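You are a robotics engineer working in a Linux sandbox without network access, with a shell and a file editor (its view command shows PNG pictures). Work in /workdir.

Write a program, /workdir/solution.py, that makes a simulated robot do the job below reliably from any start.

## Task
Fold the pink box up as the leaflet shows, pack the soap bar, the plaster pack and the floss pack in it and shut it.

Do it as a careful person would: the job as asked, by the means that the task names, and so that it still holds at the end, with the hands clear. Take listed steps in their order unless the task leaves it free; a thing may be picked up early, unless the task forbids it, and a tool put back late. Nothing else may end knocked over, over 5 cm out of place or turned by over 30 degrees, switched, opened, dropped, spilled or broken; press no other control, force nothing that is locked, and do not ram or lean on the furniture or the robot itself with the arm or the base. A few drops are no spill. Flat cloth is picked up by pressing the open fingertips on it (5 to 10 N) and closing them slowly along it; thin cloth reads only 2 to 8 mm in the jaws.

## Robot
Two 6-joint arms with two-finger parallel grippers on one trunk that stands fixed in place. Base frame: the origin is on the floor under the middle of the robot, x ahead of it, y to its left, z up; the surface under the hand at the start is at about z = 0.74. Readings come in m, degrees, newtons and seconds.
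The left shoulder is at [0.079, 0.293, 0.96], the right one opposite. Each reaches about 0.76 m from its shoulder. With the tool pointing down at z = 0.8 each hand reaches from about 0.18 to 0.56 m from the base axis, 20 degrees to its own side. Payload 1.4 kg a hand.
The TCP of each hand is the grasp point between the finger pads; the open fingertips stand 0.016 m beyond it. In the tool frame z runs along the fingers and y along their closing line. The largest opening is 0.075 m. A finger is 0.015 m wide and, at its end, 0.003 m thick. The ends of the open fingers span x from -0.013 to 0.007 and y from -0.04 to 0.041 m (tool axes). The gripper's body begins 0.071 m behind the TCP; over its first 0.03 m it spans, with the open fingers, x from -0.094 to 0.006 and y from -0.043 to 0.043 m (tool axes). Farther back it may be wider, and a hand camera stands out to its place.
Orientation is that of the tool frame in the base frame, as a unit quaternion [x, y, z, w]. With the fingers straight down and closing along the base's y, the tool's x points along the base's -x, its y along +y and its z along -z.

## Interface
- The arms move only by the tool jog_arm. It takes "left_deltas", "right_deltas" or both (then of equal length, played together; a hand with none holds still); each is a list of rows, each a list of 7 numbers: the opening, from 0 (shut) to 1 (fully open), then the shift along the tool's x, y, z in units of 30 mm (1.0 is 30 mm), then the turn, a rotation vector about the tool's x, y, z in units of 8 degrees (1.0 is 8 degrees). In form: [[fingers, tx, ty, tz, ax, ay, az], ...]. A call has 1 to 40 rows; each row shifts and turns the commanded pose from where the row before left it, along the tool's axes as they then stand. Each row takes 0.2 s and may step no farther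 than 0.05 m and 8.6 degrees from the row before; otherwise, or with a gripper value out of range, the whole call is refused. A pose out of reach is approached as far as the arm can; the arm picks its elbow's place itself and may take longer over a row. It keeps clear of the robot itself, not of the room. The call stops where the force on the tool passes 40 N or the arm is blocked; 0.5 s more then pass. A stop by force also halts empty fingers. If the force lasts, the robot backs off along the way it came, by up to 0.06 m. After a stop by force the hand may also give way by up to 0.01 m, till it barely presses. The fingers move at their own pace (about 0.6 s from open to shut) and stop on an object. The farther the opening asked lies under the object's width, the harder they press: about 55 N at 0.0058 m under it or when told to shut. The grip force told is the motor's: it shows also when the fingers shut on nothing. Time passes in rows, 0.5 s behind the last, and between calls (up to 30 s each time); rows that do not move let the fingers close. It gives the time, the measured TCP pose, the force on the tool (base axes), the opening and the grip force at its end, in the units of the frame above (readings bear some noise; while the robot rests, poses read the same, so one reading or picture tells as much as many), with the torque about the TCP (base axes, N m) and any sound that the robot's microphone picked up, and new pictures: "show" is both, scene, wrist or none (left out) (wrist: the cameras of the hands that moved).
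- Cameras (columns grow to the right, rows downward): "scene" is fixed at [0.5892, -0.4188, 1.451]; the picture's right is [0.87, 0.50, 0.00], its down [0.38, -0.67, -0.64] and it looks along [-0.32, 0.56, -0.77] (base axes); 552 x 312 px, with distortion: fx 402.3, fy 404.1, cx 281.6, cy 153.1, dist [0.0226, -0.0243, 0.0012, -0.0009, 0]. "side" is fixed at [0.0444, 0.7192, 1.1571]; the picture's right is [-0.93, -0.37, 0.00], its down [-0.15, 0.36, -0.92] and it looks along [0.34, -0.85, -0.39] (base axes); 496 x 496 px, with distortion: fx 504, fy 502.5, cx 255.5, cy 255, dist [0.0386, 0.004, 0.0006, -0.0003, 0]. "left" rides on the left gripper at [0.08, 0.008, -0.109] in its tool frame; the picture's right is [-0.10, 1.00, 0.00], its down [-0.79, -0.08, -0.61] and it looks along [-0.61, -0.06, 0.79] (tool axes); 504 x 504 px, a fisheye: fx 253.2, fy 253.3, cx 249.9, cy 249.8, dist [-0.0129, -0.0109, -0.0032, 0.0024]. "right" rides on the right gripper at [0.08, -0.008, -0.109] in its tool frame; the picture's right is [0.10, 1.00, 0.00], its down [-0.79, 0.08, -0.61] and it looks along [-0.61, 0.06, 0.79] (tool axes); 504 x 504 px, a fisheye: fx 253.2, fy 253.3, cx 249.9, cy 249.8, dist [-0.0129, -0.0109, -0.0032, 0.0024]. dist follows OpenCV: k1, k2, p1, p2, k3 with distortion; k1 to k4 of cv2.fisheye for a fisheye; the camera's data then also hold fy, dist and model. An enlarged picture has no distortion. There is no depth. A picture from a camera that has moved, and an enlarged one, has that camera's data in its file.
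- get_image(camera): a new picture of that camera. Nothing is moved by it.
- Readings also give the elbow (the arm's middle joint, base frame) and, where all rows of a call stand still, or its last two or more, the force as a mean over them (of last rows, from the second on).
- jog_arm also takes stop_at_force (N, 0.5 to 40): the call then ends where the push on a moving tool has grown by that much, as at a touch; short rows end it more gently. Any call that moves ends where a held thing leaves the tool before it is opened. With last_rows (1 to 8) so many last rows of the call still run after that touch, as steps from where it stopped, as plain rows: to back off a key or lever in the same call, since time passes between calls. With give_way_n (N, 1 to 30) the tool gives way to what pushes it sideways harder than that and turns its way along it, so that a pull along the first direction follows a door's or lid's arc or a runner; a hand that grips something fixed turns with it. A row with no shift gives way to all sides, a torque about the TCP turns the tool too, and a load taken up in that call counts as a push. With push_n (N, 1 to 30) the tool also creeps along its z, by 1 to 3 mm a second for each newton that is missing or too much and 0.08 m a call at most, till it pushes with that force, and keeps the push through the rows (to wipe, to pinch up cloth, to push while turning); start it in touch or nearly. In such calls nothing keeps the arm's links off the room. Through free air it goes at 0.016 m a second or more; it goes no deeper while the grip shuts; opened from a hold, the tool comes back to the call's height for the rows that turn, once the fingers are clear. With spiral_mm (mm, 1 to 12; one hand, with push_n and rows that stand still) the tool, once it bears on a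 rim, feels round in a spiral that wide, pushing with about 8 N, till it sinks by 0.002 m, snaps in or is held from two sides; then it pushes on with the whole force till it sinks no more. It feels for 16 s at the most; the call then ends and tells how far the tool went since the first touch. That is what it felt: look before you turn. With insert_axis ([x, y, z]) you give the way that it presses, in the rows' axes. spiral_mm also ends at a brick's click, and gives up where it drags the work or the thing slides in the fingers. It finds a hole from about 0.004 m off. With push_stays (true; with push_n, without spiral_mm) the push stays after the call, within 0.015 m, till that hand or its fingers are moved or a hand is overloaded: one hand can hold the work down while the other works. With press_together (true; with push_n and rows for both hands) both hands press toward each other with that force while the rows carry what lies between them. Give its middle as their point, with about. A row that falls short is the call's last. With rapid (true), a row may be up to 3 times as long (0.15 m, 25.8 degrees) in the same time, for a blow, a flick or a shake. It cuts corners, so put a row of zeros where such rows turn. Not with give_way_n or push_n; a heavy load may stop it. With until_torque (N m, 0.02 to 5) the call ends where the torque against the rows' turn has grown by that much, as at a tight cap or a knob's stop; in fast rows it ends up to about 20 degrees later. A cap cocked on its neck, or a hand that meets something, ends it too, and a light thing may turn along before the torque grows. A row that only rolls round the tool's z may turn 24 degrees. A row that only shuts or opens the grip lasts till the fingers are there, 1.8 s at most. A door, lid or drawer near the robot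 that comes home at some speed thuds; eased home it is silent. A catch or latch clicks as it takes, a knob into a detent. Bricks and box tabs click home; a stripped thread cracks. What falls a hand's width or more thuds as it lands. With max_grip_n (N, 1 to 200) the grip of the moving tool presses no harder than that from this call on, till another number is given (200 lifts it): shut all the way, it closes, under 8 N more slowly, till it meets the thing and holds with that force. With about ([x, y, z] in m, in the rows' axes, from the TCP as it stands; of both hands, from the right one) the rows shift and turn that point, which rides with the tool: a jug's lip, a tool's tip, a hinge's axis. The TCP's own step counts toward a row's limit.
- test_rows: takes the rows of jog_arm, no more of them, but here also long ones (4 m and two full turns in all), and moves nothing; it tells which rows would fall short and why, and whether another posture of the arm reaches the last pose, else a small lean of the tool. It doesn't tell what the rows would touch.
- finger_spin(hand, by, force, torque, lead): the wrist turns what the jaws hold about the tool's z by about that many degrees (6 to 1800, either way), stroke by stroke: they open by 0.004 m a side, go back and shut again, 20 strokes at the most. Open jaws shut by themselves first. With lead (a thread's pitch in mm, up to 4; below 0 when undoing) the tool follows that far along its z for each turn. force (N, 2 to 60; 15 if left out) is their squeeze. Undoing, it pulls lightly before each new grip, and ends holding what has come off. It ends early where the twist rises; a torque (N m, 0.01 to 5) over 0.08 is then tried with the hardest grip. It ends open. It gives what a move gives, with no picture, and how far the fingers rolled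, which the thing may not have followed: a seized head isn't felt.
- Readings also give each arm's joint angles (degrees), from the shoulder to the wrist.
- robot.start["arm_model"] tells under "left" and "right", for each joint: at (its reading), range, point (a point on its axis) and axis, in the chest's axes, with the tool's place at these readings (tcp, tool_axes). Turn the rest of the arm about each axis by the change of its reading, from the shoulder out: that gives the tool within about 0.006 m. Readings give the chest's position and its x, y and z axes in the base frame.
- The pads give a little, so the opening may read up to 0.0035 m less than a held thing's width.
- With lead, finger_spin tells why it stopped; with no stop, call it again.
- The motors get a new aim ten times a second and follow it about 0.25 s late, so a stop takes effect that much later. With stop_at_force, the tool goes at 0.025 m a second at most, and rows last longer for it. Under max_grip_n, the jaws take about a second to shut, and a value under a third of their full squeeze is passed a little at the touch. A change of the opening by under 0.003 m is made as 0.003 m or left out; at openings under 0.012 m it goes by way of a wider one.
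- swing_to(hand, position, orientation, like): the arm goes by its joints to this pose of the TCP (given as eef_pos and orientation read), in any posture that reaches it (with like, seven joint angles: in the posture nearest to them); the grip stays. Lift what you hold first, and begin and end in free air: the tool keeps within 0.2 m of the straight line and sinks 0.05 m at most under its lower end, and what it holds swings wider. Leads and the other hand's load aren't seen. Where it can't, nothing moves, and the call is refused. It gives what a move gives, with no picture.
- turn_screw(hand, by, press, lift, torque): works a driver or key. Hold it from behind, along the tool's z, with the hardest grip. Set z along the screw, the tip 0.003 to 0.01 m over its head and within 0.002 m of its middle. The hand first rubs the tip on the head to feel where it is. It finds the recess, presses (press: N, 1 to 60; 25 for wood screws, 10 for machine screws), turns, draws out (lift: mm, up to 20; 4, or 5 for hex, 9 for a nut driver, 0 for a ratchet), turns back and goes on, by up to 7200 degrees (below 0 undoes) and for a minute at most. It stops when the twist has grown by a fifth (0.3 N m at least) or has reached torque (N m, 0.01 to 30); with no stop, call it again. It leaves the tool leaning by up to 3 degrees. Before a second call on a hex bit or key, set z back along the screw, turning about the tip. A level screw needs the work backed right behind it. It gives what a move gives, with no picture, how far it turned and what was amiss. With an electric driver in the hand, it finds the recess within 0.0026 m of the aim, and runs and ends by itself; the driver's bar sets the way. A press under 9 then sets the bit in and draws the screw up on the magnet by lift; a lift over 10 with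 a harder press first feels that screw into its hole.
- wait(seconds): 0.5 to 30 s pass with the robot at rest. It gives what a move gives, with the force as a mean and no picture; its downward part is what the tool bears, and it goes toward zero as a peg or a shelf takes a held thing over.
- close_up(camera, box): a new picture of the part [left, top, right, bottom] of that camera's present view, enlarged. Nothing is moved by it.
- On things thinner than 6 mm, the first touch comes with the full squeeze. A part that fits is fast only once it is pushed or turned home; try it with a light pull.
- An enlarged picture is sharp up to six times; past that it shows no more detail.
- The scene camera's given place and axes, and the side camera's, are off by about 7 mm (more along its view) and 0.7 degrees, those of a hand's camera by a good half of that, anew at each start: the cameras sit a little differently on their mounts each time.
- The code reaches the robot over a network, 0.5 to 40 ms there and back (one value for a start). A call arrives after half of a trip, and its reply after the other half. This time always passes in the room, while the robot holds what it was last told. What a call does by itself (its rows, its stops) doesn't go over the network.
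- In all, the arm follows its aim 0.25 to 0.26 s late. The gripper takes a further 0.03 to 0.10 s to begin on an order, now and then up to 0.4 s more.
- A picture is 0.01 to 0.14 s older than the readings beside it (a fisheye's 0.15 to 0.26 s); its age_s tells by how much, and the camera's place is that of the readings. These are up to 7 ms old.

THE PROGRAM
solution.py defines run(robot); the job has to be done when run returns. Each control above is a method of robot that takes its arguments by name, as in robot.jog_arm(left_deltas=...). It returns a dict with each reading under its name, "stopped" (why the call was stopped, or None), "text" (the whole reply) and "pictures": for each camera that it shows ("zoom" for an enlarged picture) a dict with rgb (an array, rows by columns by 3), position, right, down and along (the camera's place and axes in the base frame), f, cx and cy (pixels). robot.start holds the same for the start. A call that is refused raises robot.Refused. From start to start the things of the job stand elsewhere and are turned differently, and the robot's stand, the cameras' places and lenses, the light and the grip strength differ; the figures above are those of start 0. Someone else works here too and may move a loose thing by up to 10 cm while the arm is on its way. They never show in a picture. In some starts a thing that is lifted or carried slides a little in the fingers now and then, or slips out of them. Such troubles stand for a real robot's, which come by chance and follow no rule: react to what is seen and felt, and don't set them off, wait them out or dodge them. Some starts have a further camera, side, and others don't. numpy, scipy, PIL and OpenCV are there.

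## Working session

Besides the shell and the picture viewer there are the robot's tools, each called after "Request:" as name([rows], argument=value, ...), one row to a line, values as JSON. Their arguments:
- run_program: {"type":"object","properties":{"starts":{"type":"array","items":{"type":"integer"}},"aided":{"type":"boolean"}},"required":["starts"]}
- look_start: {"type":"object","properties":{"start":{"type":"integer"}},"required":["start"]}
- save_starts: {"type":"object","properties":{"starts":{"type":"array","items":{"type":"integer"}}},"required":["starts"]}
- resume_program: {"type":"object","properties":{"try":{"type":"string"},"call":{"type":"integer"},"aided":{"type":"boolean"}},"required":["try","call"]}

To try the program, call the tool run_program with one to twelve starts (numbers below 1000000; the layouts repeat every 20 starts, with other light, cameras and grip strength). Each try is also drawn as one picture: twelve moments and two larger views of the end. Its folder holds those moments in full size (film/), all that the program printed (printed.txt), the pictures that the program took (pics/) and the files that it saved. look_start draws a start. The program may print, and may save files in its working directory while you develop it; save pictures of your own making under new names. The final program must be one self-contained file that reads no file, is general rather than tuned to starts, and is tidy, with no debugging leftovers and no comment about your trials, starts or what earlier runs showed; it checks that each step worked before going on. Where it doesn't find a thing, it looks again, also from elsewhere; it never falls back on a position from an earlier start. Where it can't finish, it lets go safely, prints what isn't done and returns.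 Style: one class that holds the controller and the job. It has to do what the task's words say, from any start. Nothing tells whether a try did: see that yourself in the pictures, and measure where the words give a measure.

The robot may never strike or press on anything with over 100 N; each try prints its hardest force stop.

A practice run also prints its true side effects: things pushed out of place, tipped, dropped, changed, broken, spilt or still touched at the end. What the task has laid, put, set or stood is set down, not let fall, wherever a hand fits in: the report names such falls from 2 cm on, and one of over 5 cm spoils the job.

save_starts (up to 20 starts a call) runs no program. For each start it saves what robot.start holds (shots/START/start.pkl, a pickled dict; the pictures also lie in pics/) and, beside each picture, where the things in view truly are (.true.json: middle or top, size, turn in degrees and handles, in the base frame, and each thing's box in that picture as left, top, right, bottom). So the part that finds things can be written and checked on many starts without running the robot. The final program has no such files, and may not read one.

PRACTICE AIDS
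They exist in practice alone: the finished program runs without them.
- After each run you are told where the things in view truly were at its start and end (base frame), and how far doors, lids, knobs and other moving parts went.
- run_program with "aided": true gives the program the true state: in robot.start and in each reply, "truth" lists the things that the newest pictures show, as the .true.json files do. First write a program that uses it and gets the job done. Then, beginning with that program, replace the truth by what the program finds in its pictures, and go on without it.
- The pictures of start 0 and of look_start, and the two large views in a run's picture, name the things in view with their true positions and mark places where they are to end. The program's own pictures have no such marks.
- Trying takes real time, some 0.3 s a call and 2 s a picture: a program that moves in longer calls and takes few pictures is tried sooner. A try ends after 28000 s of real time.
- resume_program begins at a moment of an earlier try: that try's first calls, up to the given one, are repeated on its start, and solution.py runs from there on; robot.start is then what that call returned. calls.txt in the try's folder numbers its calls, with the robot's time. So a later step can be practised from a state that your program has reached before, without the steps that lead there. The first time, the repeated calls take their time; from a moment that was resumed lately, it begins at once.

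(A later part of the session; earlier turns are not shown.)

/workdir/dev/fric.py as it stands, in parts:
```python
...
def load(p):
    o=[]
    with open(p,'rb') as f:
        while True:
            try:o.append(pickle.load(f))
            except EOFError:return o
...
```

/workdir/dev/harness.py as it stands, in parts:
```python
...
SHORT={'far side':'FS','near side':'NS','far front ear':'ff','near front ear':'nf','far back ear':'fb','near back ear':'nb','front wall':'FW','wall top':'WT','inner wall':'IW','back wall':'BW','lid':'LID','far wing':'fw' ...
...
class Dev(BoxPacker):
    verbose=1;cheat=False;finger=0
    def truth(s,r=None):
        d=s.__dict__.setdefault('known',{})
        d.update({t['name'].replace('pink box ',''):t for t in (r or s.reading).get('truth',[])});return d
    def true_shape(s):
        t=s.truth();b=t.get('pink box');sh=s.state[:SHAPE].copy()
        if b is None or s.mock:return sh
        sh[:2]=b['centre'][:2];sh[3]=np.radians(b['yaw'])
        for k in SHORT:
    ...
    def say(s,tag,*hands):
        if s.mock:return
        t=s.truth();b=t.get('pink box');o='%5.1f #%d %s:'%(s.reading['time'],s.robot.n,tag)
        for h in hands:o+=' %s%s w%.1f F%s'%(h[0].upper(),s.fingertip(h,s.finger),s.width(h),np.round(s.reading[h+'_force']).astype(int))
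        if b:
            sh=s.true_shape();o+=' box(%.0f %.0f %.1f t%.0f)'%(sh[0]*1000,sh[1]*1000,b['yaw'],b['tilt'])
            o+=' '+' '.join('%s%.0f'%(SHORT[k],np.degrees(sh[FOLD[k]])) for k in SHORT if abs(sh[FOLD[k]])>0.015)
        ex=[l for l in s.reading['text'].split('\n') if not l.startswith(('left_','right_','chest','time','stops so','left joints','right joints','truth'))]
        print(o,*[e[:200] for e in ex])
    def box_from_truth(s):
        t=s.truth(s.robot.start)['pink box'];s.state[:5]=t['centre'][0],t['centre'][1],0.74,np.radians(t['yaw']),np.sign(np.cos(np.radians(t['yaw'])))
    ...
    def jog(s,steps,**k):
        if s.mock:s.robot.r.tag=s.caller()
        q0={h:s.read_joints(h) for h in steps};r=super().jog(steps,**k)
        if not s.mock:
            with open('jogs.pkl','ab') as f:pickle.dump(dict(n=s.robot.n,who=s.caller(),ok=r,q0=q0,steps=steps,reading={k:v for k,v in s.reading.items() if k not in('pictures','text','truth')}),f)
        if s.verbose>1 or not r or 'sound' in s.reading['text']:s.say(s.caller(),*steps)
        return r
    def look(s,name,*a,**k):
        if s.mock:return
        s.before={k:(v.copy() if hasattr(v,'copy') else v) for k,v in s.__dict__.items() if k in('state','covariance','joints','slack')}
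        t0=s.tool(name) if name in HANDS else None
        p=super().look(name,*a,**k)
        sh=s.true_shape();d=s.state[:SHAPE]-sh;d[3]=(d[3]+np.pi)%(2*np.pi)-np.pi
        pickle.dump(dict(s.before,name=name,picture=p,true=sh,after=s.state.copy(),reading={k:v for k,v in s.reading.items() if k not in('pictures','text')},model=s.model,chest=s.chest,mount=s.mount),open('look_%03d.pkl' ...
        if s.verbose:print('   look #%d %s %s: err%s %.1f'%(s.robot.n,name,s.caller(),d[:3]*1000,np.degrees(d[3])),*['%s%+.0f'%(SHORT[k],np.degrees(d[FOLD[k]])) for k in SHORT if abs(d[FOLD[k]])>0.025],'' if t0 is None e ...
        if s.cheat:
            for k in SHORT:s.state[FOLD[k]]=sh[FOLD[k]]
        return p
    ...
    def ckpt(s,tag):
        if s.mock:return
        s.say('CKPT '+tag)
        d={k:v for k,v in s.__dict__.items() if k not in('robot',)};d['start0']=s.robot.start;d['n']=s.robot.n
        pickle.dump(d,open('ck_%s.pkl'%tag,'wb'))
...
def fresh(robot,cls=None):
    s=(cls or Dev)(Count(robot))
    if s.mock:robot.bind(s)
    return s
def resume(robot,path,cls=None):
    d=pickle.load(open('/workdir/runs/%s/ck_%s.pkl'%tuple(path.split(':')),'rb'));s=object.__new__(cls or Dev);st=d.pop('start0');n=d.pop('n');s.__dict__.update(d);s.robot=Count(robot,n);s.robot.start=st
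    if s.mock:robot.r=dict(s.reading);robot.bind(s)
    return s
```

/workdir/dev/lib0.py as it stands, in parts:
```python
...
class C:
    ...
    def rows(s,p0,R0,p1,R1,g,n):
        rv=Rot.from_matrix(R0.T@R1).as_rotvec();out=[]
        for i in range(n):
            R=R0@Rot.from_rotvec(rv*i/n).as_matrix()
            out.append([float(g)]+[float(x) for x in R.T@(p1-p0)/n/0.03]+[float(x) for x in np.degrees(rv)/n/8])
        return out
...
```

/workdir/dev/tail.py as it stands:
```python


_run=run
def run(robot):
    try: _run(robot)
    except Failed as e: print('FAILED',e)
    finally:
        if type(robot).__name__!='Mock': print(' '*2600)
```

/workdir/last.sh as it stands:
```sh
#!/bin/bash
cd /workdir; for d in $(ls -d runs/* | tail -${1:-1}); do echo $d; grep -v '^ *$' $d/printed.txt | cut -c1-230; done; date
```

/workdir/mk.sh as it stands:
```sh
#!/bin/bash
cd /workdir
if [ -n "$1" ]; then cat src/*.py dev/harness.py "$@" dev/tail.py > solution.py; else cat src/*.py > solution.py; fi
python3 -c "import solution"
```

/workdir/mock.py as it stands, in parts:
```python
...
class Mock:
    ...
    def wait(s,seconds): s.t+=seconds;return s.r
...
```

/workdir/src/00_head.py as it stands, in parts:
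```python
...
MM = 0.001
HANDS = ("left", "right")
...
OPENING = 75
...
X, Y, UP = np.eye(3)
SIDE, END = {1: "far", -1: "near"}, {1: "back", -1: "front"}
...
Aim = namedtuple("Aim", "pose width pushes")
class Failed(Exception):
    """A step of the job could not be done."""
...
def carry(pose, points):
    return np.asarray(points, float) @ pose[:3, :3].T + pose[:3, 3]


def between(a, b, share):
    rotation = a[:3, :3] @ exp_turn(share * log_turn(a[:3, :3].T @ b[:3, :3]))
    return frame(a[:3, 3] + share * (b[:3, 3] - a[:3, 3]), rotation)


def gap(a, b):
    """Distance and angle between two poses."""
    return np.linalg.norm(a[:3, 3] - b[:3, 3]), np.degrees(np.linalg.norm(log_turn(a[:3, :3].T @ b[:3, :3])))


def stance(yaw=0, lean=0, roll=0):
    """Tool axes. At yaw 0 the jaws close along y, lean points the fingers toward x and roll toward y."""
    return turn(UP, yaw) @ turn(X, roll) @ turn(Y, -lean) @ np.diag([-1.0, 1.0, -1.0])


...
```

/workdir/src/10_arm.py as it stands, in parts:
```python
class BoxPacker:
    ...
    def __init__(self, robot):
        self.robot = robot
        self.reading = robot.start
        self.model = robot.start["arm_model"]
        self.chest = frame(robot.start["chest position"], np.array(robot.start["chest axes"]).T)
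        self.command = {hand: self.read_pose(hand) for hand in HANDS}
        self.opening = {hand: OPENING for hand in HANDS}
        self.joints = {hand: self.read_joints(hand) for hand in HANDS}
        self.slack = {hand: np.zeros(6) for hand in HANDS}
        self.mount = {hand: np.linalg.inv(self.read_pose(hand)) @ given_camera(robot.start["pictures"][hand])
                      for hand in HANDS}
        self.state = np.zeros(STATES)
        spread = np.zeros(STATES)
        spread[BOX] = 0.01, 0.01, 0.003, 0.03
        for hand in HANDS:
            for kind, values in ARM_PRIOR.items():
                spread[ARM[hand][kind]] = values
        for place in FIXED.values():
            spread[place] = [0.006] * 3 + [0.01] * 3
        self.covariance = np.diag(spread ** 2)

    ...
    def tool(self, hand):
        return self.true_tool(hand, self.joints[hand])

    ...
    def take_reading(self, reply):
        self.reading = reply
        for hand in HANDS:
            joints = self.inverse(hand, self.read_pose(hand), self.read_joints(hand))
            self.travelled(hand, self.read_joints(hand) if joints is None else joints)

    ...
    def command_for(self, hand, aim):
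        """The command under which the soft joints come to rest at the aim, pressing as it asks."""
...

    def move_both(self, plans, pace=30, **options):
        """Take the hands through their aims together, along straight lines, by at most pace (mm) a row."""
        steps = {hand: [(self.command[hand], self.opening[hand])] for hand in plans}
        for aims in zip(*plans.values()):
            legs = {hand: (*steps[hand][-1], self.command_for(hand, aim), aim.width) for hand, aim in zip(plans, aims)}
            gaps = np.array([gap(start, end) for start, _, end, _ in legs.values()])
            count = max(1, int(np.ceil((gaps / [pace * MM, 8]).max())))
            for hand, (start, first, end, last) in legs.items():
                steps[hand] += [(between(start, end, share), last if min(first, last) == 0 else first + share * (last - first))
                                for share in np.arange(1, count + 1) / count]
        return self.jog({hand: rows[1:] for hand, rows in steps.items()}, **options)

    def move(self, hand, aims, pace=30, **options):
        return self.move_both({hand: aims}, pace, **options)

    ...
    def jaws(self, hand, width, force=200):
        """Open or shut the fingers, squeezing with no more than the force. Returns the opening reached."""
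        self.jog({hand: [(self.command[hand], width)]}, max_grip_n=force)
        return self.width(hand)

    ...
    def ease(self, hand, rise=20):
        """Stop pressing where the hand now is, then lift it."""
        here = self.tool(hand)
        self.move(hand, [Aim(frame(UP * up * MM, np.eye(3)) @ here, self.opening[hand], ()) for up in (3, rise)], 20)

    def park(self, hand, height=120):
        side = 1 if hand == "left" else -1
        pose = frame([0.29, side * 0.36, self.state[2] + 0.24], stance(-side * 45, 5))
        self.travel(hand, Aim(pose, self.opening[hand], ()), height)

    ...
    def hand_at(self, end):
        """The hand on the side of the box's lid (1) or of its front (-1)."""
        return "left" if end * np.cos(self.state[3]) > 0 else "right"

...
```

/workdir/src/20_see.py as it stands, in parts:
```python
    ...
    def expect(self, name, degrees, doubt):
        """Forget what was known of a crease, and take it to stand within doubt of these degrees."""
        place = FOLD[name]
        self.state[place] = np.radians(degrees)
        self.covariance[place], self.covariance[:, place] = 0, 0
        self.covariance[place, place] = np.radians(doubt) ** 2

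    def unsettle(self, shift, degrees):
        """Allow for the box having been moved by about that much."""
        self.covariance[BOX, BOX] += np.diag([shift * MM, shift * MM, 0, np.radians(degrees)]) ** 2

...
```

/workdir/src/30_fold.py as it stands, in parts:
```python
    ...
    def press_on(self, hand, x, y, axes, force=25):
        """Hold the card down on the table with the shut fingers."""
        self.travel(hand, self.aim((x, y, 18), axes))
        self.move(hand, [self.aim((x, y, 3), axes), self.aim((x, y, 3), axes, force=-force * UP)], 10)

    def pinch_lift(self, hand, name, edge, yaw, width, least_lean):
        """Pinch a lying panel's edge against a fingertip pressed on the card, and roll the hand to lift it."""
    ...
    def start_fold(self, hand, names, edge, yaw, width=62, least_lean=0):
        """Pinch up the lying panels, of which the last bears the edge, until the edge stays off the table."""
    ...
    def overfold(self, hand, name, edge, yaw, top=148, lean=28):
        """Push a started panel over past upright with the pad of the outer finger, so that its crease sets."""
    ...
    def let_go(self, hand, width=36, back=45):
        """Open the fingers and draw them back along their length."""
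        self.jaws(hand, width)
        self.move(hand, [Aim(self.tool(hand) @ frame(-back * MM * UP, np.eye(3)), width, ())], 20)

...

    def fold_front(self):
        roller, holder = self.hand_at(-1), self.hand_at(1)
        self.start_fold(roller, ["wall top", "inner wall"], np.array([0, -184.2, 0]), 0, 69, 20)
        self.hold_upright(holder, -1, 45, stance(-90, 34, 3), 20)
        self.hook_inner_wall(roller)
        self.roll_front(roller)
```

```bash
cd /workdir
python3 - <<'E'
import re
p='src/10_arm.py';s=open(p).read()
s=s.replace('''        self.reading = reply
''','''        self.reading = reply
        self.clicks += reply.get("heard", "").count("click")
''')
open(p,'w').write(s)
p='src/00_head.py';s=open(p).read()
s=s.replace('''        self.opening = {hand: OPENING for hand in HANDS}
''','''        self.opening = {hand: OPENING for hand in HANDS}
        self.clicks = 0
''')
open(p,'w').write(s)
p='src/30_fold.py';s=open(p).read()
s=s.replace('''    def fold_front(self):
''','''    def lock_front(self, roller, holder, x=-60):
        """Squeeze the rolled wall square and bear on its ridge with the palm until both tabs click home."""
        def palm(force, width=0):
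            aim = self.aim((x, -83, 23), stance(0, -27), max(width, 9), -1)
            return Aim(aim.pose, width, [(-force * UP, carry(aim.pose, [-0.09, 0, -0.065]))])

        self.move(roller, [self.aim((x, -83, 24), stance(0, -24, 1), 20, -1, -6 * UP), palm(13, 20)], 6)
        self.ease(holder, 3)
        self.let_go(holder)
        self.move(roller, [palm(11, 13)], 6)
        self.clicks = 0
        for squeeze in (12, 8, 8, 5, 8, 12, 5):
            self.jaws(roller, 0, 18)
            self.wait(1)
            self.jaws(roller, 0, squeeze)
            for force in (24, 31):
                self.move(roller, [palm(force)], 4)
                self.wait(2)
            self.move(roller, [palm(8)], 6)
            if self.clicks >= 2:
                break
        self.move(roller, [Aim(self.tool(roller), 0, ())])
        self.let_go(roller, 40, 60)
        if self.clicks < 2:
            raise Failed("the inner wall's tabs do not click into the base")
        for name, degrees in (("front wall", 89.5), ("wall top", 81), ("inner wall", 98.5), ("far side", 88.8), ("near side", 88.8),
                              ("far front ear", 89.6), ("near front ear", 89.6)):
            self.expect(name, degrees, 0.7)
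        self.unsettle(4, 3)
        self.look(roller)

    def fold_front(self):
''')
s=s.rstrip('\n')+'''
        self.lock_front(roller, holder)
'''
open(p,'w').write(s)
p='dev/harness.py';s=open(p).read()
s=s.replace("    verbose=1;cheat=False;finger=0","    verbose=1;cheat=False;finger=0;clicks=0")
open(p,'w').write(s)
E
cat > src/40_lid.py <<'E'

    def crease_on_lid(self, name, edge, yaw, hold, top):
        """Fold a wing or the flap up from the lying lid, which the other hand holds down at a point."""
        pusher, holder = self.hand_at(1), self.hand_at(-1)
        self.start_fold(pusher, [name], edge, yaw, 54)
        self.press_on(holder, *hold, stance(90, 33))
        self.overfold(pusher, name, edge, yaw, top)
        self.ease(holder)
        self.unsettle(2, 1)
        self.look(pusher)
        self.park(holder)

    def fold_wing(self, side):
        self.crease_on_lid(SIDE[side] + " wing", np.array([side * 122.8, 243, 0]), -90, (side * 15, 142), 165)

    def fold_flap(self):
        self.crease_on_lid("flap", np.array([-35, 324, 0]), 0, (50, 185), 140)
E
cat > dev/a2.py <<'E'
def run(robot):
    s=resume(robot,'033_start9:rolled');s.verbose=1;s.finger=0
    s.lock_front('right','left');s.park('right');s.ckpt('front')
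    s.fold_wing(1);s.ckpt('wing1')
E
./mk.sh dev/a2.py && cat > dev/m.py <<'E'
def run(robot):
    s=fresh(robot);s.box_from_truth();s.state[[0,1,3]]=.365,-.035,0
    for k in SHORT:
        if 'ear' in k or 'side' in k or k in('front wall','wall top','inner wall'):s.expect(k,90,1)
    s.start_fold=lambda hand,names,edge,yaw,width=62,least=0:(s.pinch_lift(hand,names[-1],edge,yaw,width,least),s.expect(names[-1],18,3))
    s.park('left');s.park('right');s.fold_wing(1);s.fold_wing(-1);s.fold_flap()
E
./mk.sh dev/m.py && python3 mock.py 9; ./mk.sh dev/a2.py
```

```text
start 9
  near: t=90 press_on: hands / arms -44
  near: t=91 overfold: hands / arms -34
  near: t=105 crease_on_lid: hands / leftroot-1 -7
  near: t=106 park: hands / rightbody-arm 4
  near: t=44 jaws: near wing / leftmid1 2
  near: t=103 overfold: plate / leftcam -1
  mock time 110
```

Request:
resume_program(try="033_start9", call=208, aided=true)

```text
start 9: the program ran to its end; ended at 476 s after 64 calls; force stops 0; side effects: none; picture: runs/040_start9/film.png
truly, at the start (base frame, m): pink box middle [0.413, -0.05, 0.741], turned 0.0 degrees; soap bar middle [0.602, 0.194, 0.75], turned -98.0 degrees; pink box inside top [0.413, -0.048, 0.743], turned 0.0 degrees; plaster pack middle [0.596, 0.064, 0.749], turned -96.0 degrees; floss pack middle [0.607, -0.034, 0.749], turned -93.0 degrees; pink box left lid wing middle [0.312, 0.16, 0.741], turned to 0.0 degrees (shut 90.0, open 0.0); pink box left side middle [0.302, -0.05, 0.741], turned to 0.0 degrees (shut 90.0, open 0.0); pink box lid middle [0.413, 0.157, 0.741], turned to 0.0 degrees (shut 90.0, open 0.0); pink box left front ear middle [0.302, -0.158, 0.741], turned to -0.0 degrees (shut 90.0, open 0.0);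 pink box lid flap middle [0.412, 0.254, 0.741], turned to 0.0 degrees (shut 90.0, open 0.0); pink box front wall middle [0.413, -0.156, 0.741], turned to -0.0 degrees (shut 90.0, open 0.0); pink box back wall middle [0.413, 0.056, 0.741], turned to -0.0 degrees (shut 90.0, open 0.0); pink box left back ear middle [0.302, 0.056, 0.741], turned to 0.0 degrees (shut 90.0, open 0.0); pink box wall top middle [0.413, -0.184, 0.741], turned to -0.0 degrees (shut 90.0, open 0.0); pink box inner wall middle [0.413, -0.212, 0.741], turned to 0.0 degrees (shut 90.0, open 0.0); pink box right lid wing middle [0.513, 0.161, 0.741], turned to 0.0 degrees (shut 90.0, open 0.0)
truly, at the end (base frame, m): pink box middle [0.376, -0.042, 0.742], turned 1.0 degrees; soap bar middle [0.602, 0.194, 0.75], turned -98.0 degrees; pink box inside top [0.376, -0.04, 0.743], turned 1.0 degrees; plaster pack middle [0.596, 0.064, 0.749], turned -96.0 degrees; floss pack middle [0.607, -0.034, 0.749], turned -93.0 degrees; pink box left back ear middle [0.312, 0.036, 0.77], turned to 88.1 degrees (shut 90.0, open 0.0); pink box inner wall middle [0.378, -0.131, 0.795], turned to 72.4 degrees (shut 90.0, open 0.0); pink box left front ear middle [0.316, -0.122, 0.771], turned to 88.0 degrees (shut 90.0, open 0.0); pink box wall top middle [0.378, -0.154, 0.784], turned to 37.2 degrees (shut 90.0, open 0.0); pink box front wall middle [0.378, -0.139, 0.761], turned to 52.2 degrees (shut 90.0, open 0.0); pink box left side middle [0.286, -0.043, 0.766], turned to 80.3 degrees (shut 90.0, open 0.0); pink box right front ear middle [0.44, -0.121, 0.771], turned to 87.4 degrees (shut 90.0, open 0.0); pink box back wall middle [0.375, 0.064, 0.742], turned to -0.0 degrees (shut 90.0, open 0.0); pink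 box left lid wing middle [0.273, 0.167, 0.742], turned to 0.0 degrees (shut 90.0, open 0.0); pink box right side middle [0.468, -0.041, 0.766], turned to 78.9 degrees (shut 90.0, open 0.0); pink box lid middle [0.373, 0.165, 0.741], turned to 0.0 degrees (shut 90.0, open 0.0)
truly, parts that move: pink box left lid wing turns from 90 (shut) to 0 (open) degrees: 0 at the start, 0 to 0 on the way, 0 at the end; pink box left side turns from 90 (shut) to 0 (open) degrees: 0 at the start, 0 to 88.2 on the way, 80.3 at the end; pink box lid turns from 90 (shut) to 0 (open) degrees: 0 at the start, 0 to 0 on the way, 0 at the end; pink box left front ear turns from 90 (shut) to 0 (open) degrees: -0 at the start, -0 to 90.2 on the way, 88 at the end; pink box lid flap turns from 90 (shut) to 0 (open) degrees: 0 at the start, 0 to 0 on the way, 0 at the end; pink box front wall turns from 90 (shut) to 0 (open) degrees: -0 at the start, -0 to 90.6 on the way, 52.2 at the end; pink box back wall turns from 90 (shut) to 0 (open) degrees: -0 at the start, -1.2 to 0.4 on the way, -0 at the end; pink box left back ear turns from 90 (shut) to 0 (open) degrees: 0 at the start, 0 to 88.1 on the way, 88.1 at the end
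```

```bash
cd /workdir && ./last.sh
```

```text
runs/040_start9
369.5 #213 lock_front: R[-59.3 -74.4  30.8] w13.3 F[0 1 0] box(365 -37 -2.0 t1) FS88 NS88 ff90 nf90 fb88 nb88 FW90 WT50 IW121 stopped in row 1 (right hand): the held thing left the tool; the commanded pose is now the measured one
FAILED the inner wall's tabs do not click into the base
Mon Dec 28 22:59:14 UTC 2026
```

```bash
cd /workdir && cat > dev/jl.py <<'E'
import pickle,sys,numpy as np
np.set_printoptions(precision=1,suppress=True)
f=open('runs/%s/jogs.pkl'%sys.argv[1],'rb');a,b=int(sys.argv[2]),int(sys.argv[3])
while True:
    try:d=pickle.load(f)
    except EOFError:break
    r=d['reading']
    if a<=d['n']<=b:print(d['n'],d['who'],*['%s %s w%.1f F%s g%.0f'%(h[0],np.array(r[h+'_eef_pos'])*1000,r[h+'_width']*1000,np.round(r[h+'_force']),r[h+'_grip_force']) for h in d['steps']],r.get('heard',''),r['stopped'] or '')
E
python3 dev/jl.py 040_start9 209 245; python3 dev/jl.py 039_start9 209 232
```

```text
209 lock_front r [ 311.4 -112.6  783.6] w20.0 F[-0. -1. 17.] g0  
210 lock_front l [273.2  10.  780.7] w2.3 F[-0. -1. -0.] g34  
211 jaws l [268.5  14.5 778.2] w36.3 F[ 0. -1. -0.] g0  
212 let_go l [269.2  38.2 814.5] w36.3 F[ 0. -1. -2.] g0  
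213 lock_front r [ 311.4 -113.7  786.5] w13.3 F[0. 1. 0.] g3  stopped in row 1 (right hand): the held thing left the tool; the commanded pose is now the measured one
214 jaws r [ 311.6 -114.3  784.2] w9.2 F[-1. -1.  0.] g23  
216 jaws r [ 311.7 -114.4  784.2] w8.5 F[ 1.  0. -0.] g21  
217 lock_front r [ 309.7 -116.4  779. ] w8.5 F[-5.  1. 28.] g20  
219 lock_front r [ 308.6 -117.1  778.1] w8.5 F[-0.  1. 35.] g21  
221 lock_front r [ 311.8 -115.7  783.4] w8.5 F[-2.  0. 12.] g20  
222 jaws r [ 311.8 -115.6  783.3] w8.5 F[-3.  0. 12.] g21  
224 jaws r [ 311.9 -115.6  783.3] w8.5 F[-1. -0. 12.] g21  
225 lock_front r [ 310.4 -116.4  781.1] w8.5 F[ 1.  0. 28.] g20  
227 lock_front r [ 308.8 -117.7  778. ] w8.5 F[-3.  1. 37.] g21  
229 lock_front r [ 311.8 -115.7  783.2] w8.7 F[-2.  0. 13.] g21  
230 jaws r [ 311.9 -115.7  783.1] w8.7 F[-2.  0. 12.] g20  
232 jaws r [ 311.9 -115.7  783.1] w8.7 F[-2. -0. 12.] g21  
233 lock_front r [ 310.5 -117.1  780.2] w8.5 F[-3.  0. 29.] g21  
235 lock_front r [ 309.1 -118.   777.9] w8.7 F[-4.  1. 36.] g21  
237 lock_front r [ 312.1 -116.6  783.2] w8.7 F[-2. -0. 13.] g21  
238 jaws r [ 312.1 -116.6  783.1] w8.7 F[-1.  1. 13.] g21  
240 jaws r [ 312.1 -116.6  783.1] w8.7 F[ 0.  0. 12.] g20  
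241 lock_front r [ 310.8 -117.5  781.4] w8.7 F[ 2.  2. 28.] g20  
243 lock_front r [ 309.  -118.2  778.1] w8.7 F[-4.  0. 35.] g21  
245 lock_front r [ 312.3 -116.5  783.1] w8.7 F[-3. -0. 11.] g21  
209 run r [ 311.6 -113.   783.1] w20.0 F[-2. -1. 18.] g0  
210 run l [273.1   9.7 780.6] w2.3 F[-0. -0. -0.] g34  
211 jaws l [270.8  10.9 779.3] w36.3 F[ 2. -1.  0.] g0  
212 let_go l [270.2  35.4 814.1] w36.3 F[-0. -0.  1.] g0  
213 run r [ 312.1 -113.9  783.5] w13.8 F[ 3. -0. 16.] g18  
214 jaws r [ 311.9 -114.8  782.8] w12.9 F[ 2.  1. 14.] g13  
215 run r [ 310.3 -117.7  780.4] w10.8 F[ 4.  2. 27.] g15  
217 run r [ 308.6 -118.6  776.9] w10.6 F[ 1.  2. 34.] g14  
219 run r [ 311.7 -116.7  781.9] w9.2 F[-0.  0. 10.] g14  
221 run r [ 310.3 -117.5  779.6] w9.2 F[-1.  0. 27.] g13  
223 run r [ 308.8 -118.5  776.3] w9.4 F[-2.  2. 32.] g13  
225 run r [ 311.6 -116.5  781.2] w9.4 F[ 1. -0.  8.] g13  
227 jaws r [ 311.6 -116.7  781. ] w9.7 F[ 1.  0. 10.] g6  
228 run r [ 310.5 -117.5  777.5] w9.9 F[-3.  3. 26.] g8 click, click 
230 run r [ 308.5 -118.5  774.5] w9.9 F[ 1.  2. 32.] g9  
232 run r [ 311.8 -116.7  779.2] w9.9 F[-1. -0.  9.] g8  
```

```bash
cd /workdir && python3 dev/jl.py 038_start9 209 245; python3 dev/jl.py 037_start9 209 245; python3 dev/jl.py 040_start9 246 280 | grep jaws;  sed -n '214,217p;222,224p' runs/040_start9/calls.txt | cut -c1-250; sed -n '227,228p' runs/039_start9/calls.txt | cut -c1-250
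```

```text
209 run r [ 311.6 -113.   783.1] w20.0 F[-2. -1. 18.] g0  
210 run l [272.9   9.7 780.6] w2.3 F[ 0. -1. -0.] g34  
211 jaws l [271.1  10.6 779.5] w36.3 F[ 2. -1.  0.] g0  
212 let_go l [269.6  35.4 814.2] w36.3 F[ 2. -1. -1.] g0  
213 run r [ 311.7 -113.5  783.6] w13.6 F[ 2. -0. 14.] g17  
214 jaws r [ 312.  -114.4  783.1] w13.6 F[ 2.  1. 14.] g11  
216 run r [ 312.1 -115.2  782. ] w12.6 F[-1.  1. 21.] g9  
218 run r [ 310.6 -117.4  780.4] w11.3 F[ 1.  1. 28.] g8  
220 run r [ 309.1 -117.9  775.8] w11.7 F[-2.  2. 30.] g10  
222 run r [ 308.9 -117.6  775.2] w12.0 F[-0.  2. 32.] g12  
225 jaws r [ 309.1 -117.7  775. ] w12.0 F[-1.  2. 33.] g6  
228 jaws r [ 309.3 -117.8  774.7] w11.3 F[ 0.  3. 32.] g23  
231 run r [ 312.2 -116.8  780.2] w8.7 F[ 1. -0.  1.] g24  
232 jaws r [ 312.1 -117.2  781. ] w29.9 F[0. 0. 3.] g0  
209 run r [ 311.6 -113.   783.1] w20.0 F[-2. -1. 18.] g0  
210 run l [273.1   9.7 780.6] w2.3 F[-0. -0. -0.] g34  
211 jaws l [270.8  10.9 779.3] w36.3 F[ 2. -1.  0.] g0  
212 let_go l [270.6  36.  813.7] w36.3 F[ 0. -1. -1.] g0  
213 run r [ 312.3 -114.1  783.1] w13.8 F[ 2.  0. 17.] g17  
214 run r [ 310.  -114.2  785.1] w13.6 F[ 0.  0. -0.] g3  stopped in row 6 (right hand): the held thing left the tool; the commanded pose is now the measured one
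216 run r [ 308.4 -115.9  777.2] w13.1 F[-7.  1. 31.] g3  
218 run r [ 308.3 -116.2  777.1] w13.1 F[-6. -0. 35.] g2  
220 jaws r [ 308.3 -116.2  777.1] w12.6 F[-3.  2. 36.] g14  
226 run r [ 311.8 -114.1  783. ] w9.0 F[-1.  0.  1.] g13  
227 jaws r [ 311.7 -114.2  783.5] w30.1 F[-1.  0.  5.] g0  
228 let_go r [ 336.4 -114.7  831.4] w30.1 F[-1.  0. -0.] g1  
246 jaws r [ 312.3 -116.6  783.1] w8.7 F[-3. -2. 11.] g21  
248 jaws r [ 312.4 -116.6  783. ] w8.7 F[-2. -0. 11.] g21  
254 jaws r [ 312.7 -116.8  783. ] w8.7 F[-2.  1. 12.] g21  
256 jaws r [ 312.8 -116.9  783. ] w8.7 F[-0.  1. 12.] g21  
262 jaws r [ 312.4 -117.2  782.9] w8.7 F[-1.  0. 11.] g21  
264 jaws r [ 312.4 -117.2  782.9] w8.7 F[-1. -1. 11.] g21  
271 jaws r [ 313.2 -117.4  784.7] w39.8 F[-0.  1.  2.] g0  
214 370.4 s jog_arm
215 371.9 s wait
216 372.6 s jog_arm
217 376.8 s jog_arm
222 386.6 s jog_arm
223 388.1 s wait
224 388.9 s jog_arm
227 398.4 s jog_arm
228 401.1 s jog_arm
```

```bash
cd /workdir && python3 - <<'E'
p='src/10_arm.py';s=open(p).read()
old=s[s.index('    def move_both'):s.index('    def move(self')]
new='''    def move_both(self, plans, pace=30, **options):
        """Take the hands through their aims together, along straight lines, by at most pace (mm) a row."""
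        steps = {hand: [(self.command[hand], self.opening[hand])] for hand in plans}
        for aims in zip(*plans.values()):
            legs = {hand: (*steps[hand][-1], self.command_for(hand, aim), aim.width) for hand, aim in zip(plans, aims)}
            gaps = np.array([gap(start, end) for start, _, end, _ in legs.values()])
            count = max(1, int(np.ceil((gaps / [pace * MM, 8]).max())))
            for hand, (start, first, end, last) in legs.items():
                steps[hand] += [(between(start, end, share), last if min(first, last) == 0 else first + share * (last - first))
                                for share in np.arange(1, count + 1) / count]
        return self.jog({hand: rows[1:] for hand, rows in steps.items()}, **options)

'''
p='src/30_fold.py';s=open(p).read()
old=s[s.index('        def palm(force, width=0):'):s.index('        if self.clicks < 2:')]
new='''        def bear(force, width):
            pose = self.aim((x, -83, 23), stance(0, -27), width, -1).pose
            aim = Aim(pose, width, [(-force * UP, carry(pose, [-0.09, 0, -0.065]))])
            return self.move(roller, [aim], 5) or self.move(roller, [aim], 5)

        self.move(roller, [self.aim((x, -83, 24), stance(0, -24, 1), 20, -1, -6 * UP)], 6)
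        bear(13, 20)
        self.ease(holder, 3)
        self.let_go(holder)
        self.clicks = 0
        for width in (9.0, 9.0, 8.4, 9.4, 8.8, 8.0, 9.2):
            self.jaws(roller, 14)
            self.jaws(roller, width)
            for force in (24, 31, 6, 31):
                bear(force, width)
                self.wait(2 if force > 20 else 0.5)
                if self.clicks >= 2:
                    break
            bear(10, width)
            if self.clicks >= 2:
                break
        self.move(roller, [Aim(self.tool(roller), width, ())])
        self.let_go(roller, 40, 60)
'''
s=s.replace(old,new);open(p,'w').write(s)
E
cat > dev/a2.py <<'E'
def run(robot):
    s=resume(robot,'033_start9:rolled');s.verbose=2;s.finger=-1
    s.lock_front('right','left');s.park('right');s.ckpt('front');s.verbose=1;s.finger=0
    s.fold_wing(1);s.ckpt('wing1')
E
sed -i "s/o+=' %s%s w%.1f F%s'%(h\[0\].upper(),s.fingertip(h,s.finger),s.width(h),np.round(s.reading\[h+'_force'\]).astype(int))/o+=' %s%s w%.1f g%.0f F%s'%(h[0].upper(),s.fingertip(h,s.finger),s.width(h),s.reading[h+'_grip_force'],np.round(s.reading[h+'_force']).astype(int))/; s/'sound' in s.reading\['text'\]/'heard' in s.reading/" dev/harness.py
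./mk.sh dev/a2.py
```

```text
(no output)
```

Request:
resume_program(try="033_start9", call=208, aided=true)

```text
start 9: the program ran to its end; ended at 457 s after 46 calls; force stops 0; side effects: none; picture: runs/041_start9/film.png
truly, at the start (base frame, m): pink box middle [0.413, -0.05, 0.741], turned 0.0 degrees; soap bar middle [0.602, 0.194, 0.75], turned -98.0 degrees; pink box inside top [0.413, -0.048, 0.743], turned 0.0 degrees; plaster pack middle [0.596, 0.064, 0.749], turned -96.0 degrees; floss pack middle [0.607, -0.034, 0.749], turned -93.0 degrees; pink box left lid wing middle [0.312, 0.16, 0.741], turned to 0.0 degrees (shut 90.0, open 0.0); pink box left side middle [0.302, -0.05, 0.741], turned to 0.0 degrees (shut 90.0, open 0.0); pink box lid middle [0.413, 0.157, 0.741], turned to 0.0 degrees (shut 90.0, open 0.0); pink box left front ear middle [0.302, -0.158, 0.741], turned to -0.0 degrees (shut 90.0, open 0.0); pink box lid flap middle [0.412, 0.254, 0.741], turned to 0.0 degrees (shut 90.0, open 0.0); pink box front wall middle [0.413, -0.156, 0.741], turned to -0.0 degrees (shut 90.0, open 0.0); pink box back wall middle [0.413, 0.056, 0.741], turned to -0.0 degrees (shut 90.0, open 0.0); pink box left back ear middle [0.302, 0.056, 0.741], turned to 0.0 degrees (shut 90.0, open 0.0); pink box wall top middle [0.413, -0.184, 0.741], turned to -0.0 degrees (shut 90.0, open 0.0); pink box inner wall middle [0.413, -0.212, 0.741], turned to 0.0 degrees (shut 90.0, open 0.0); pink box right lid wing middle [0.513, 0.161, 0.741], turned to 0.0 degrees (shut 90.0, open 0.0)
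truly, at the end (base frame, m): pink box middle [0.355, -0.035, 0.742], turned 0.0 degrees; soap bar middle [0.602, 0.194, 0.75], turned -98.0 degrees; pink box inside top [0.355, -0.034, 0.743], turned 0.0 degrees; plaster pack middle [0.596, 0.064, 0.749], turned -96.0 degrees; floss pack middle [0.607, -0.034, 0.749], turned -93.0 degrees; pink box right lid wing middle [0.45, 0.174, 0.757], turned to 54.9 degrees (shut 90.0, open 0.0); pink box lid middle [0.357, 0.172, 0.741], turned to 0.0 degrees (shut 90.0, open 0.0); pink box lid flap middle [0.358, 0.268, 0.742], turned to 0.1 degrees (shut 90.0, open 0.0); pink box back wall middle [0.356, 0.071, 0.742], turned to -0.0 degrees (shut 90.0, open 0.0); pink box right back ear middle [0.415, 0.044, 0.767], turned to 87.5 degrees (shut 90.0, open 0.0); pink box left lid wing middle [0.256, 0.176, 0.742], turned to 0.1 degrees (shut 90.0, open 0.0); pink box left back ear middle [0.296, 0.044, 0.767], turned to 88.1 degrees (shut 90.0, open 0.0); thread guard middle [0.337, -0.387, 0.762], turned 0.0 degrees; pink box right side middle [0.442, -0.036, 0.766], turned to 88.7 degrees (shut 90.0, open 0.0); thread guard middle [0.337, -0.473, 0.762], turned 0.0 degrees; guard board middle [0.38, -0.43, 0.752], turned -90.0 degrees
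truly, parts that move: pink box left lid wing turns from 90 (shut) to 0 (open) degrees: 0 at the start, 0 to 0.1 on the way, 0.1 at the end; pink box left side turns from 90 (shut) to 0 (open) degrees: 0 at the start, 0 to 88.8 on the way, 88.8 at the end; pink box lid turns from 90 (shut) to 0 (open) degrees: 0 at the start, 0 to 0.1 on the way, 0 at the end; pink box left front ear turns from 90 (shut) to 0 (open) degrees: -0 at the start, -0 to 90.2 on the way, 89.6 at the end; pink box lid flap turns from 90 (shut) to 0 (open) degrees: 0 at the start, 0 to 0.1 on the way, 0.1 at the end; pink box front wall turns from 90 (shut) to 0 (open) degrees: -0 at the start, -0 to 90.5 on the way, 89.5 at the end; pink box back wall turns from 90 (shut) to 0 (open) degrees: -0 at the start, -1.3 to -0 on the way, -0 at the end; pink box left back ear turns from 90 (shut) to 0 (open) degrees: 0 at the start, 0 to 88.1 on the way, 88.1 at the end
```

```bash
cd /workdir && ./last.sh
```

```text
runs/041_start9
363.3 #209 lock_front: R[-54.8 -82.1  20.1] w20.5 g2 F[0 1 6] box(365 -37 -2.0 t0) FS87 NS87 ff90 nf90 fb88 nb88 FW90 WT39 IW123
365.0 #210 bear: R[-57.6 -83.5  27.4] w20.0 g0 F[-2  1 17] box(365 -37 -2.0 t0) FS87 NS87 ff90 nf90 fb88 nb88 FW90 WT38 IW122
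366.7 #211 lock_front: L[-88.1  44.3  20.4] w2.3 g34 F[ 1 -1  0] box(365 -37 -2.0 t0) FS87 NS87 ff90 nf90 fb88 nb88 FW90 WT38 IW121
367.7 #212 jaws: L[-109.5   47.1   17.6] w36.3 g0 F[ 1 -1 -2] box(365 -37 -2.0 t0) FS87 NS87 ff90 nf90 fb88 nb88 FW90 WT38 IW121
368.8 #213 let_go: L[-111.3   70.4   54.9] w36.3 g0 F[ 0 -1  1] box(365 -37 -2.0 t0) FS87 NS87 ff90 nf90 fb88 nb88 FW90 WT38 IW121
370.0 #214 jaws: R[-57.9 -81.5  27.5] w15.0 g11 F[ 2  1 15] box(367 -37 -3.0 t0) FS87 NS87 ff90 nf90 fb88 nb88 FW90 WT44 IW123
371.4 #215 jaws: R[-58.3 -80.2  26.7] w10.6 g18 F[ 1  1 15] box(367 -36 -4.0 t1) FS88 NS88 ff90 nf90 fb88 nb88 FW90 WT53 IW122 BW-1
373.7 #216 bear: R[-59.5 -82.1  24.4] w9.9 g11 F[ 0  2 26] box(367 -36 -4.0 t1) FS88 NS88 ff90 nf90 fb88 nb88 FW90 WT59 IW120 BW-1
377.5 #218 bear: R[-61.2 -83.7  20.3] w10.3 g13 F[-1  2 32] box(367 -36 -4.0 t1) FS88 NS88 ff90 nf90 fb88 nb88 FW90 WT64 IW116 BW-1
383.2 #220 bear: R[-57.7 -81.4  25.1] w9.9 g10 F[-1  0  6] box(368 -37 -4.0 t1) FS88 NS88 ff90 nf90 fb88 nb88 FW90 WT68 IW112 BW-1
387.3 #222 bear: R[-60.6 -84.3  18.4] w10.3 g12 F[ 0  3 32] box(368 -37 -4.0 t1) FS89 NS89 ff90 nf90 fb88 nb88 FW90 WT80 IW100 heard: click, click
392.6 #224 bear: R[-57.2 -81.9  23.4] w10.1 g11 F[ 0  1 12] box(368 -37 -4.0 t0) FS89 NS89 ff90 nf90 fb88 nb88 FW90 WT80 IW100
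393.7 #225 lock_front: R[-58.6 -81.9  24. ] w8.5 g54 F[0 1 0] box(363 -36 -1.0 t0) FS89 NS89 ff90 nf90 fb88 nb88 FW90 WT80 IW100 stopped in row 1 (right hand): the held thing left the tool; the commanded pose is now the measured o
394.7 #226 jaws: R[-58.3 -97.2  23.9] w39.6 g0 F[0 0 0] box(363 -33 -1.0 t0) FS89 NS89 ff90 nf90 fb88 nb88 FW90 WT79 IW100
396.0 #227 let_go: R[-34.6 -95.9  75.9] w39.6 g0 F[ 0  0 -1] box(363 -33 -1.0 t0) FS89 NS89 ff90 nf90 fb88 nb88 FW90 WT79 IW100
   look #228 right lock_front: err[0.5 5.7 0. ] 1.1 WT+2 hand[ 1.5  0.3 -0.9]
399.5 #229 park: R[ -60.3 -346.6  224.1] w39.6 g0 F[0 0 0] box(363 -33 -1.0 t0) FS89 NS89 ff90 nf90 fb88 nb88 FW90 WT79 IW100
399.5 #229 CKPT front: box(363 -33 -1.0 t0) FS89 NS89 ff90 nf90 fb88 nb88 FW90 WT79 IW100
   look #231 left pinch_lift: err[0.7 6.9 0. ] 0.9 nb+3 hand[-0.  -0.3  3.2]
   look #244 left start_fold: err[3.5 7.5 0. ] 1.6 hand[ 2.4 -0.2  1.2]
   look #248 left overfold: err[3.1 7.5 0. ] 1.7 hand[ 0.2 -0.3  1.4]
   look #253 left crease_on_lid: err[1.3 7.  0. ] 0.7 hand[ 0.1 -0.3 -0.6]
457.2 #254 CKPT wing1: box(355 -35 0.0 t0) FS89 NS89 ff90 nf90 fb88 nb88 FW90 WT79 IW100 fw55
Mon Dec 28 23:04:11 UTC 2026
```

```bash
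cd /workdir && python3 - <<'E'
p='dev/harness.py';s=open(p).read()
s=s.replace("    def look(s,name","""    split=False
    def move(s,hand,aims,*a,**k):
        if not s.split:return super().move(hand,aims,*a,**k)
        return all([super(Dev,s).move(hand,[aim],*a,**k) for aim in aims])
    def look(s,name""")
open(p,'w').write(s)
p='src/30_fold.py';s=open(p).read()
s=s.replace('''        self.move(roller, [Aim(self.tool(roller), width, ())])
        self.let_go(roller, 40, 60)
''','''        self.jaws(roller, 18)
        self.move(roller, [Aim(self.tool(roller), 18, ())])
        self.let_go(roller, 40, 60)
''')
open(p,'w').write(s)
E
cat > dev/a2.py <<'E'
def run(robot):
    s=resume(robot,'041_start9:front');s.verbose=1;s.finger=1
    edge=np.array([122.8,243,0])
    s.start_fold('left',['far wing'],edge,-90,54);s.press_on('right',15,142,stance(90,33));s.ckpt('w1started')
    s.verbose=2;s.split=True
    s.overfold('left','far wing',edge,-90,165)
E
./mk.sh dev/a2.py
```

```text
(no output)
```

Request:
resume_program(try="041_start9", call=229, aided=true)

```text
start 9: the program ran to its end; ended at 460 s after 38 calls; force stops 0; side effects: postbox lid is still touched; picture: runs/042_start9/film.png
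truly, at the start (base frame, m): pink box middle [0.413, -0.05, 0.741], turned 0.0 degrees; soap bar middle [0.602, 0.194, 0.75], turned -98.0 degrees; pink box inside top [0.413, -0.048, 0.743], turned 0.0 degrees; plaster pack middle [0.596, 0.064, 0.749], turned -96.0 degrees; floss pack middle [0.607, -0.034, 0.749], turned -93.0 degrees; pink box left lid wing middle [0.312, 0.16, 0.741], turned to 0.0 degrees (shut 90.0, open 0.0); pink box left side middle [0.302, -0.05, 0.741], turned to 0.0 degrees (shut 90.0, open 0.0); pink box lid middle [0.413, 0.157, 0.741], turned to 0.0 degrees (shut 90.0, open 0.0); pink box left front ear middle [0.302, -0.158, 0.741], turned to -0.0 degrees (shut 90.0, open 0.0); pink box lid flap middle [0.412, 0.254, 0.741], turned to 0.0 degrees (shut 90.0, open 0.0); pink box front wall middle [0.413, -0.156, 0.741], turned to -0.0 degrees (shut 90.0, open 0.0); pink box back wall middle [0.413, 0.056, 0.741], turned to -0.0 degrees (shut 90.0, open 0.0); pink box left back ear middle [0.302, 0.056, 0.741], turned to 0.0 degrees (shut 90.0, open 0.0); pink box wall top middle [0.413, -0.184, 0.741], turned to -0.0 degrees (shut 90.0, open 0.0); pink box inner wall middle [0.413, -0.212, 0.741], turned to 0.0 degrees (shut 90.0, open 0.0); pink box right lid wing middle [0.513, 0.161, 0.741], turned to 0.0 degrees (shut 90.0, open 0.0)
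truly, at the end (base frame, m): pink box middle [0.358, -0.035, 0.742], turned -1.0 degrees; soap bar middle [0.602, 0.194, 0.75], turned -98.0 degrees; pink box inside top [0.358, -0.033, 0.743], turned -1.0 degrees; plaster pack middle [0.596, 0.064, 0.749], turned -96.0 degrees; floss pack middle [0.607, -0.034, 0.749], turned -93.0 degrees; pink box back wall middle [0.359, 0.071, 0.741], turned to -0.1 degrees (shut 90.0, open 0.0); pink box right lid wing middle [0.453, 0.174, 0.757], turned to 55.3 degrees (shut 90.0, open 0.0); pink box right back ear middle [0.418, 0.044, 0.767], turned to 87.5 degrees (shut 90.0, open 0.0); pink box lid middle [0.36, 0.172, 0.741], turned to 0.1 degrees (shut 90.0, open 0.0); pink box left back ear middle [0.299, 0.045, 0.767], turned to 88.1 degrees (shut 90.0, open 0.0); pink box lid flap middle [0.361, 0.269, 0.742], turned to 0.1 degrees (shut 90.0, open 0.0); pink box left lid wing middle [0.259, 0.176, 0.742], turned to 0.2 degrees (shut 90.0, open 0.0); pink box right side middle [0.445, -0.036, 0.766], turned to 88.7 degrees (shut 90.0, open 0.0); pink box left side middle [0.271, -0.034, 0.766], turned to 88.7 degrees (shut 90.0, open 0.0); pink box inner wall middle [0.357, -0.11, 0.768], turned to 100.0 degrees (shut 90.0, open 0.0); pink box wall top middle [0.357, -0.114, 0.791], turned to 79.1 degrees (shut 90.0, open 0.0)
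truly, parts that move: pink box left lid wing turns from 90 (shut) to 0 (open) degrees: 0 at the start, 0 to 0.2 on the way, 0.2 at the end; pink box left side turns from 90 (shut) to 0 (open) degrees: 0 at the start, 0 to 88.8 on the way, 88.7 at the end; pink box lid turns from 90 (shut) to 0 (open) degrees: 0 at the start, 0 to 0.1 on the way, 0.1 at the end; pink box left front ear turns from 90 (shut) to 0 (open) degrees: -0 at the start, -0 to 90.2 on the way, 89.6 at the end; pink box lid flap turns from 90 (shut) to 0 (open) degrees: 0 at the start, 0 to 0.1 on the way, 0.1 at the end; pink box front wall turns from 90 (shut) to 0 (open) degrees: -0 at the start, -0 to 90.5 on the way, 89.5 at the end; pink box back wall turns from 90 (shut) to 0 (open) degrees: -0 at the start, -1.3 to -0 on the way, -0.1 at the end; pink box left back ear turns from 90 (shut) to 0 (open) degrees: 0 at the start, 0 to 88.1 on the way, 88.1 at the end
```

```bash
cd /workdir && ./last.sh | sed 's/FS89 NS89 ff90 nf90 fb88 nb88 FW90 WT[0-9]* IW[0-9]*//'
```

```text
runs/042_start9
   look #231 left pinch_lift: err[0.7 7.2 0. ] 1.0 hand[-0.4 -0.5  3.7]
   look #244 left start_fold: err[1.5 6.9 0. ] 1.4 hand[ 2.6 -0.2  1.1]
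434.8 #246 CKPT w1started: box(358 -35 -1.0 t0)  fw16
435.8 #247 overfold: L[130.1 243.3 102.2] w75.0 g0 F[0 0 0] box(358 -35 -1.0 t0)  fw16
436.5 #248 overfold: L[131.3 242.3 106.2] w75.0 g0 F[-1  0  0] box(358 -35 -1.0 t0)  fw16
437.6 #249 overfold: L[133.3 242.9   6.3] w75.0 g0 F[-3  0  1] box(358 -35 -1.0 t0)  fw16
   look #250 left overfold: err[1.3 6.7 0. ] 1.5 hand[ 0.8 -0.3  1.9]
440.1 #251 overfold: L[117.3 240.8   7. ] w75.0 g0 F[4 0 0] box(358 -35 -1.0 t0)  fw19
441.3 #252 overfold: L[114.5 241.1  12.5] w75.0 g0 F[6 0 0] box(358 -35 -1.0 t0)  fw28
442.2 #253 overfold: L[110.5 241.3  18.8] w75.0 g0 F[ 7 -1  0] box(358 -35 -1.0 t0)  fw39
443.1 #254 overfold: L[106.  241.2  25.2] w75.0 g0 F[ 6  0 -2] box(358 -35 -1.0 t0)  fw50
444.1 #255 overfold: L[ 96.5 241.4  30.7] w75.0 g0 F[ 5 -1  0] box(358 -35 -1.0 t0)  fw66
445.2 #256 overfold: L[ 83.  241.6  33.9] w75.0 g0 F[4 0 1] box(358 -35 -1.0 t0)  fw85
446.1 #257 overfold: L[ 77.5 241.6  33.9] w75.0 g1 F[ 4 -1  2] box(358 -35 -1.0 t0)  fw93
447.1 #258 overfold: L[ 76.7 241.6  33.1] w75.0 g1 F[6 0 2] box(358 -35 -1.0 t0)  fw94
448.0 #259 overfold: L[ 76.1 241.6  30.3] w75.0 g0 F[4 0 2] box(358 -35 -1.0 t0)  fw96
448.9 #260 overfold: L[ 76.9 241.4  26.4] w75.0 g1 F[4 1 5] box(358 -35 -1.0 t0)  fw95
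449.9 #261 overfold: L[ 77.4 241.3  20.4] w75.0 g0 F[3 1 3] box(358 -35 -1.0 t0)  fw96
455.7 #263 overfold: L[ 78.9 242.   21. ] w75.0 g0 F[3 0 0] box(358 -35 -1.0 t0)  fw96
456.6 #264 overfold: L[ 78.8 242.8  25.7] w75.0 g0 F[ 2  0 -2] box(358 -35 -1.0 t0)  fw94
457.6 #265 overfold: L[ 83.2 244.   33.6] w75.0 g1 F[ 1 -1 -1] box(358 -35 -1.0 t0)  fw88
458.5 #266 overfold: L[ 93.  242.7  32.6] w75.0 g0 F[-1  0  0] box(358 -35 -1.0 t0)  fw74
459.6 #267 overfold: L[105.4 242.7  31.9] w75.0 g0 F[-1  1  0] box(358 -35 -1.0 t0)  fw55
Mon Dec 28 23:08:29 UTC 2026
```

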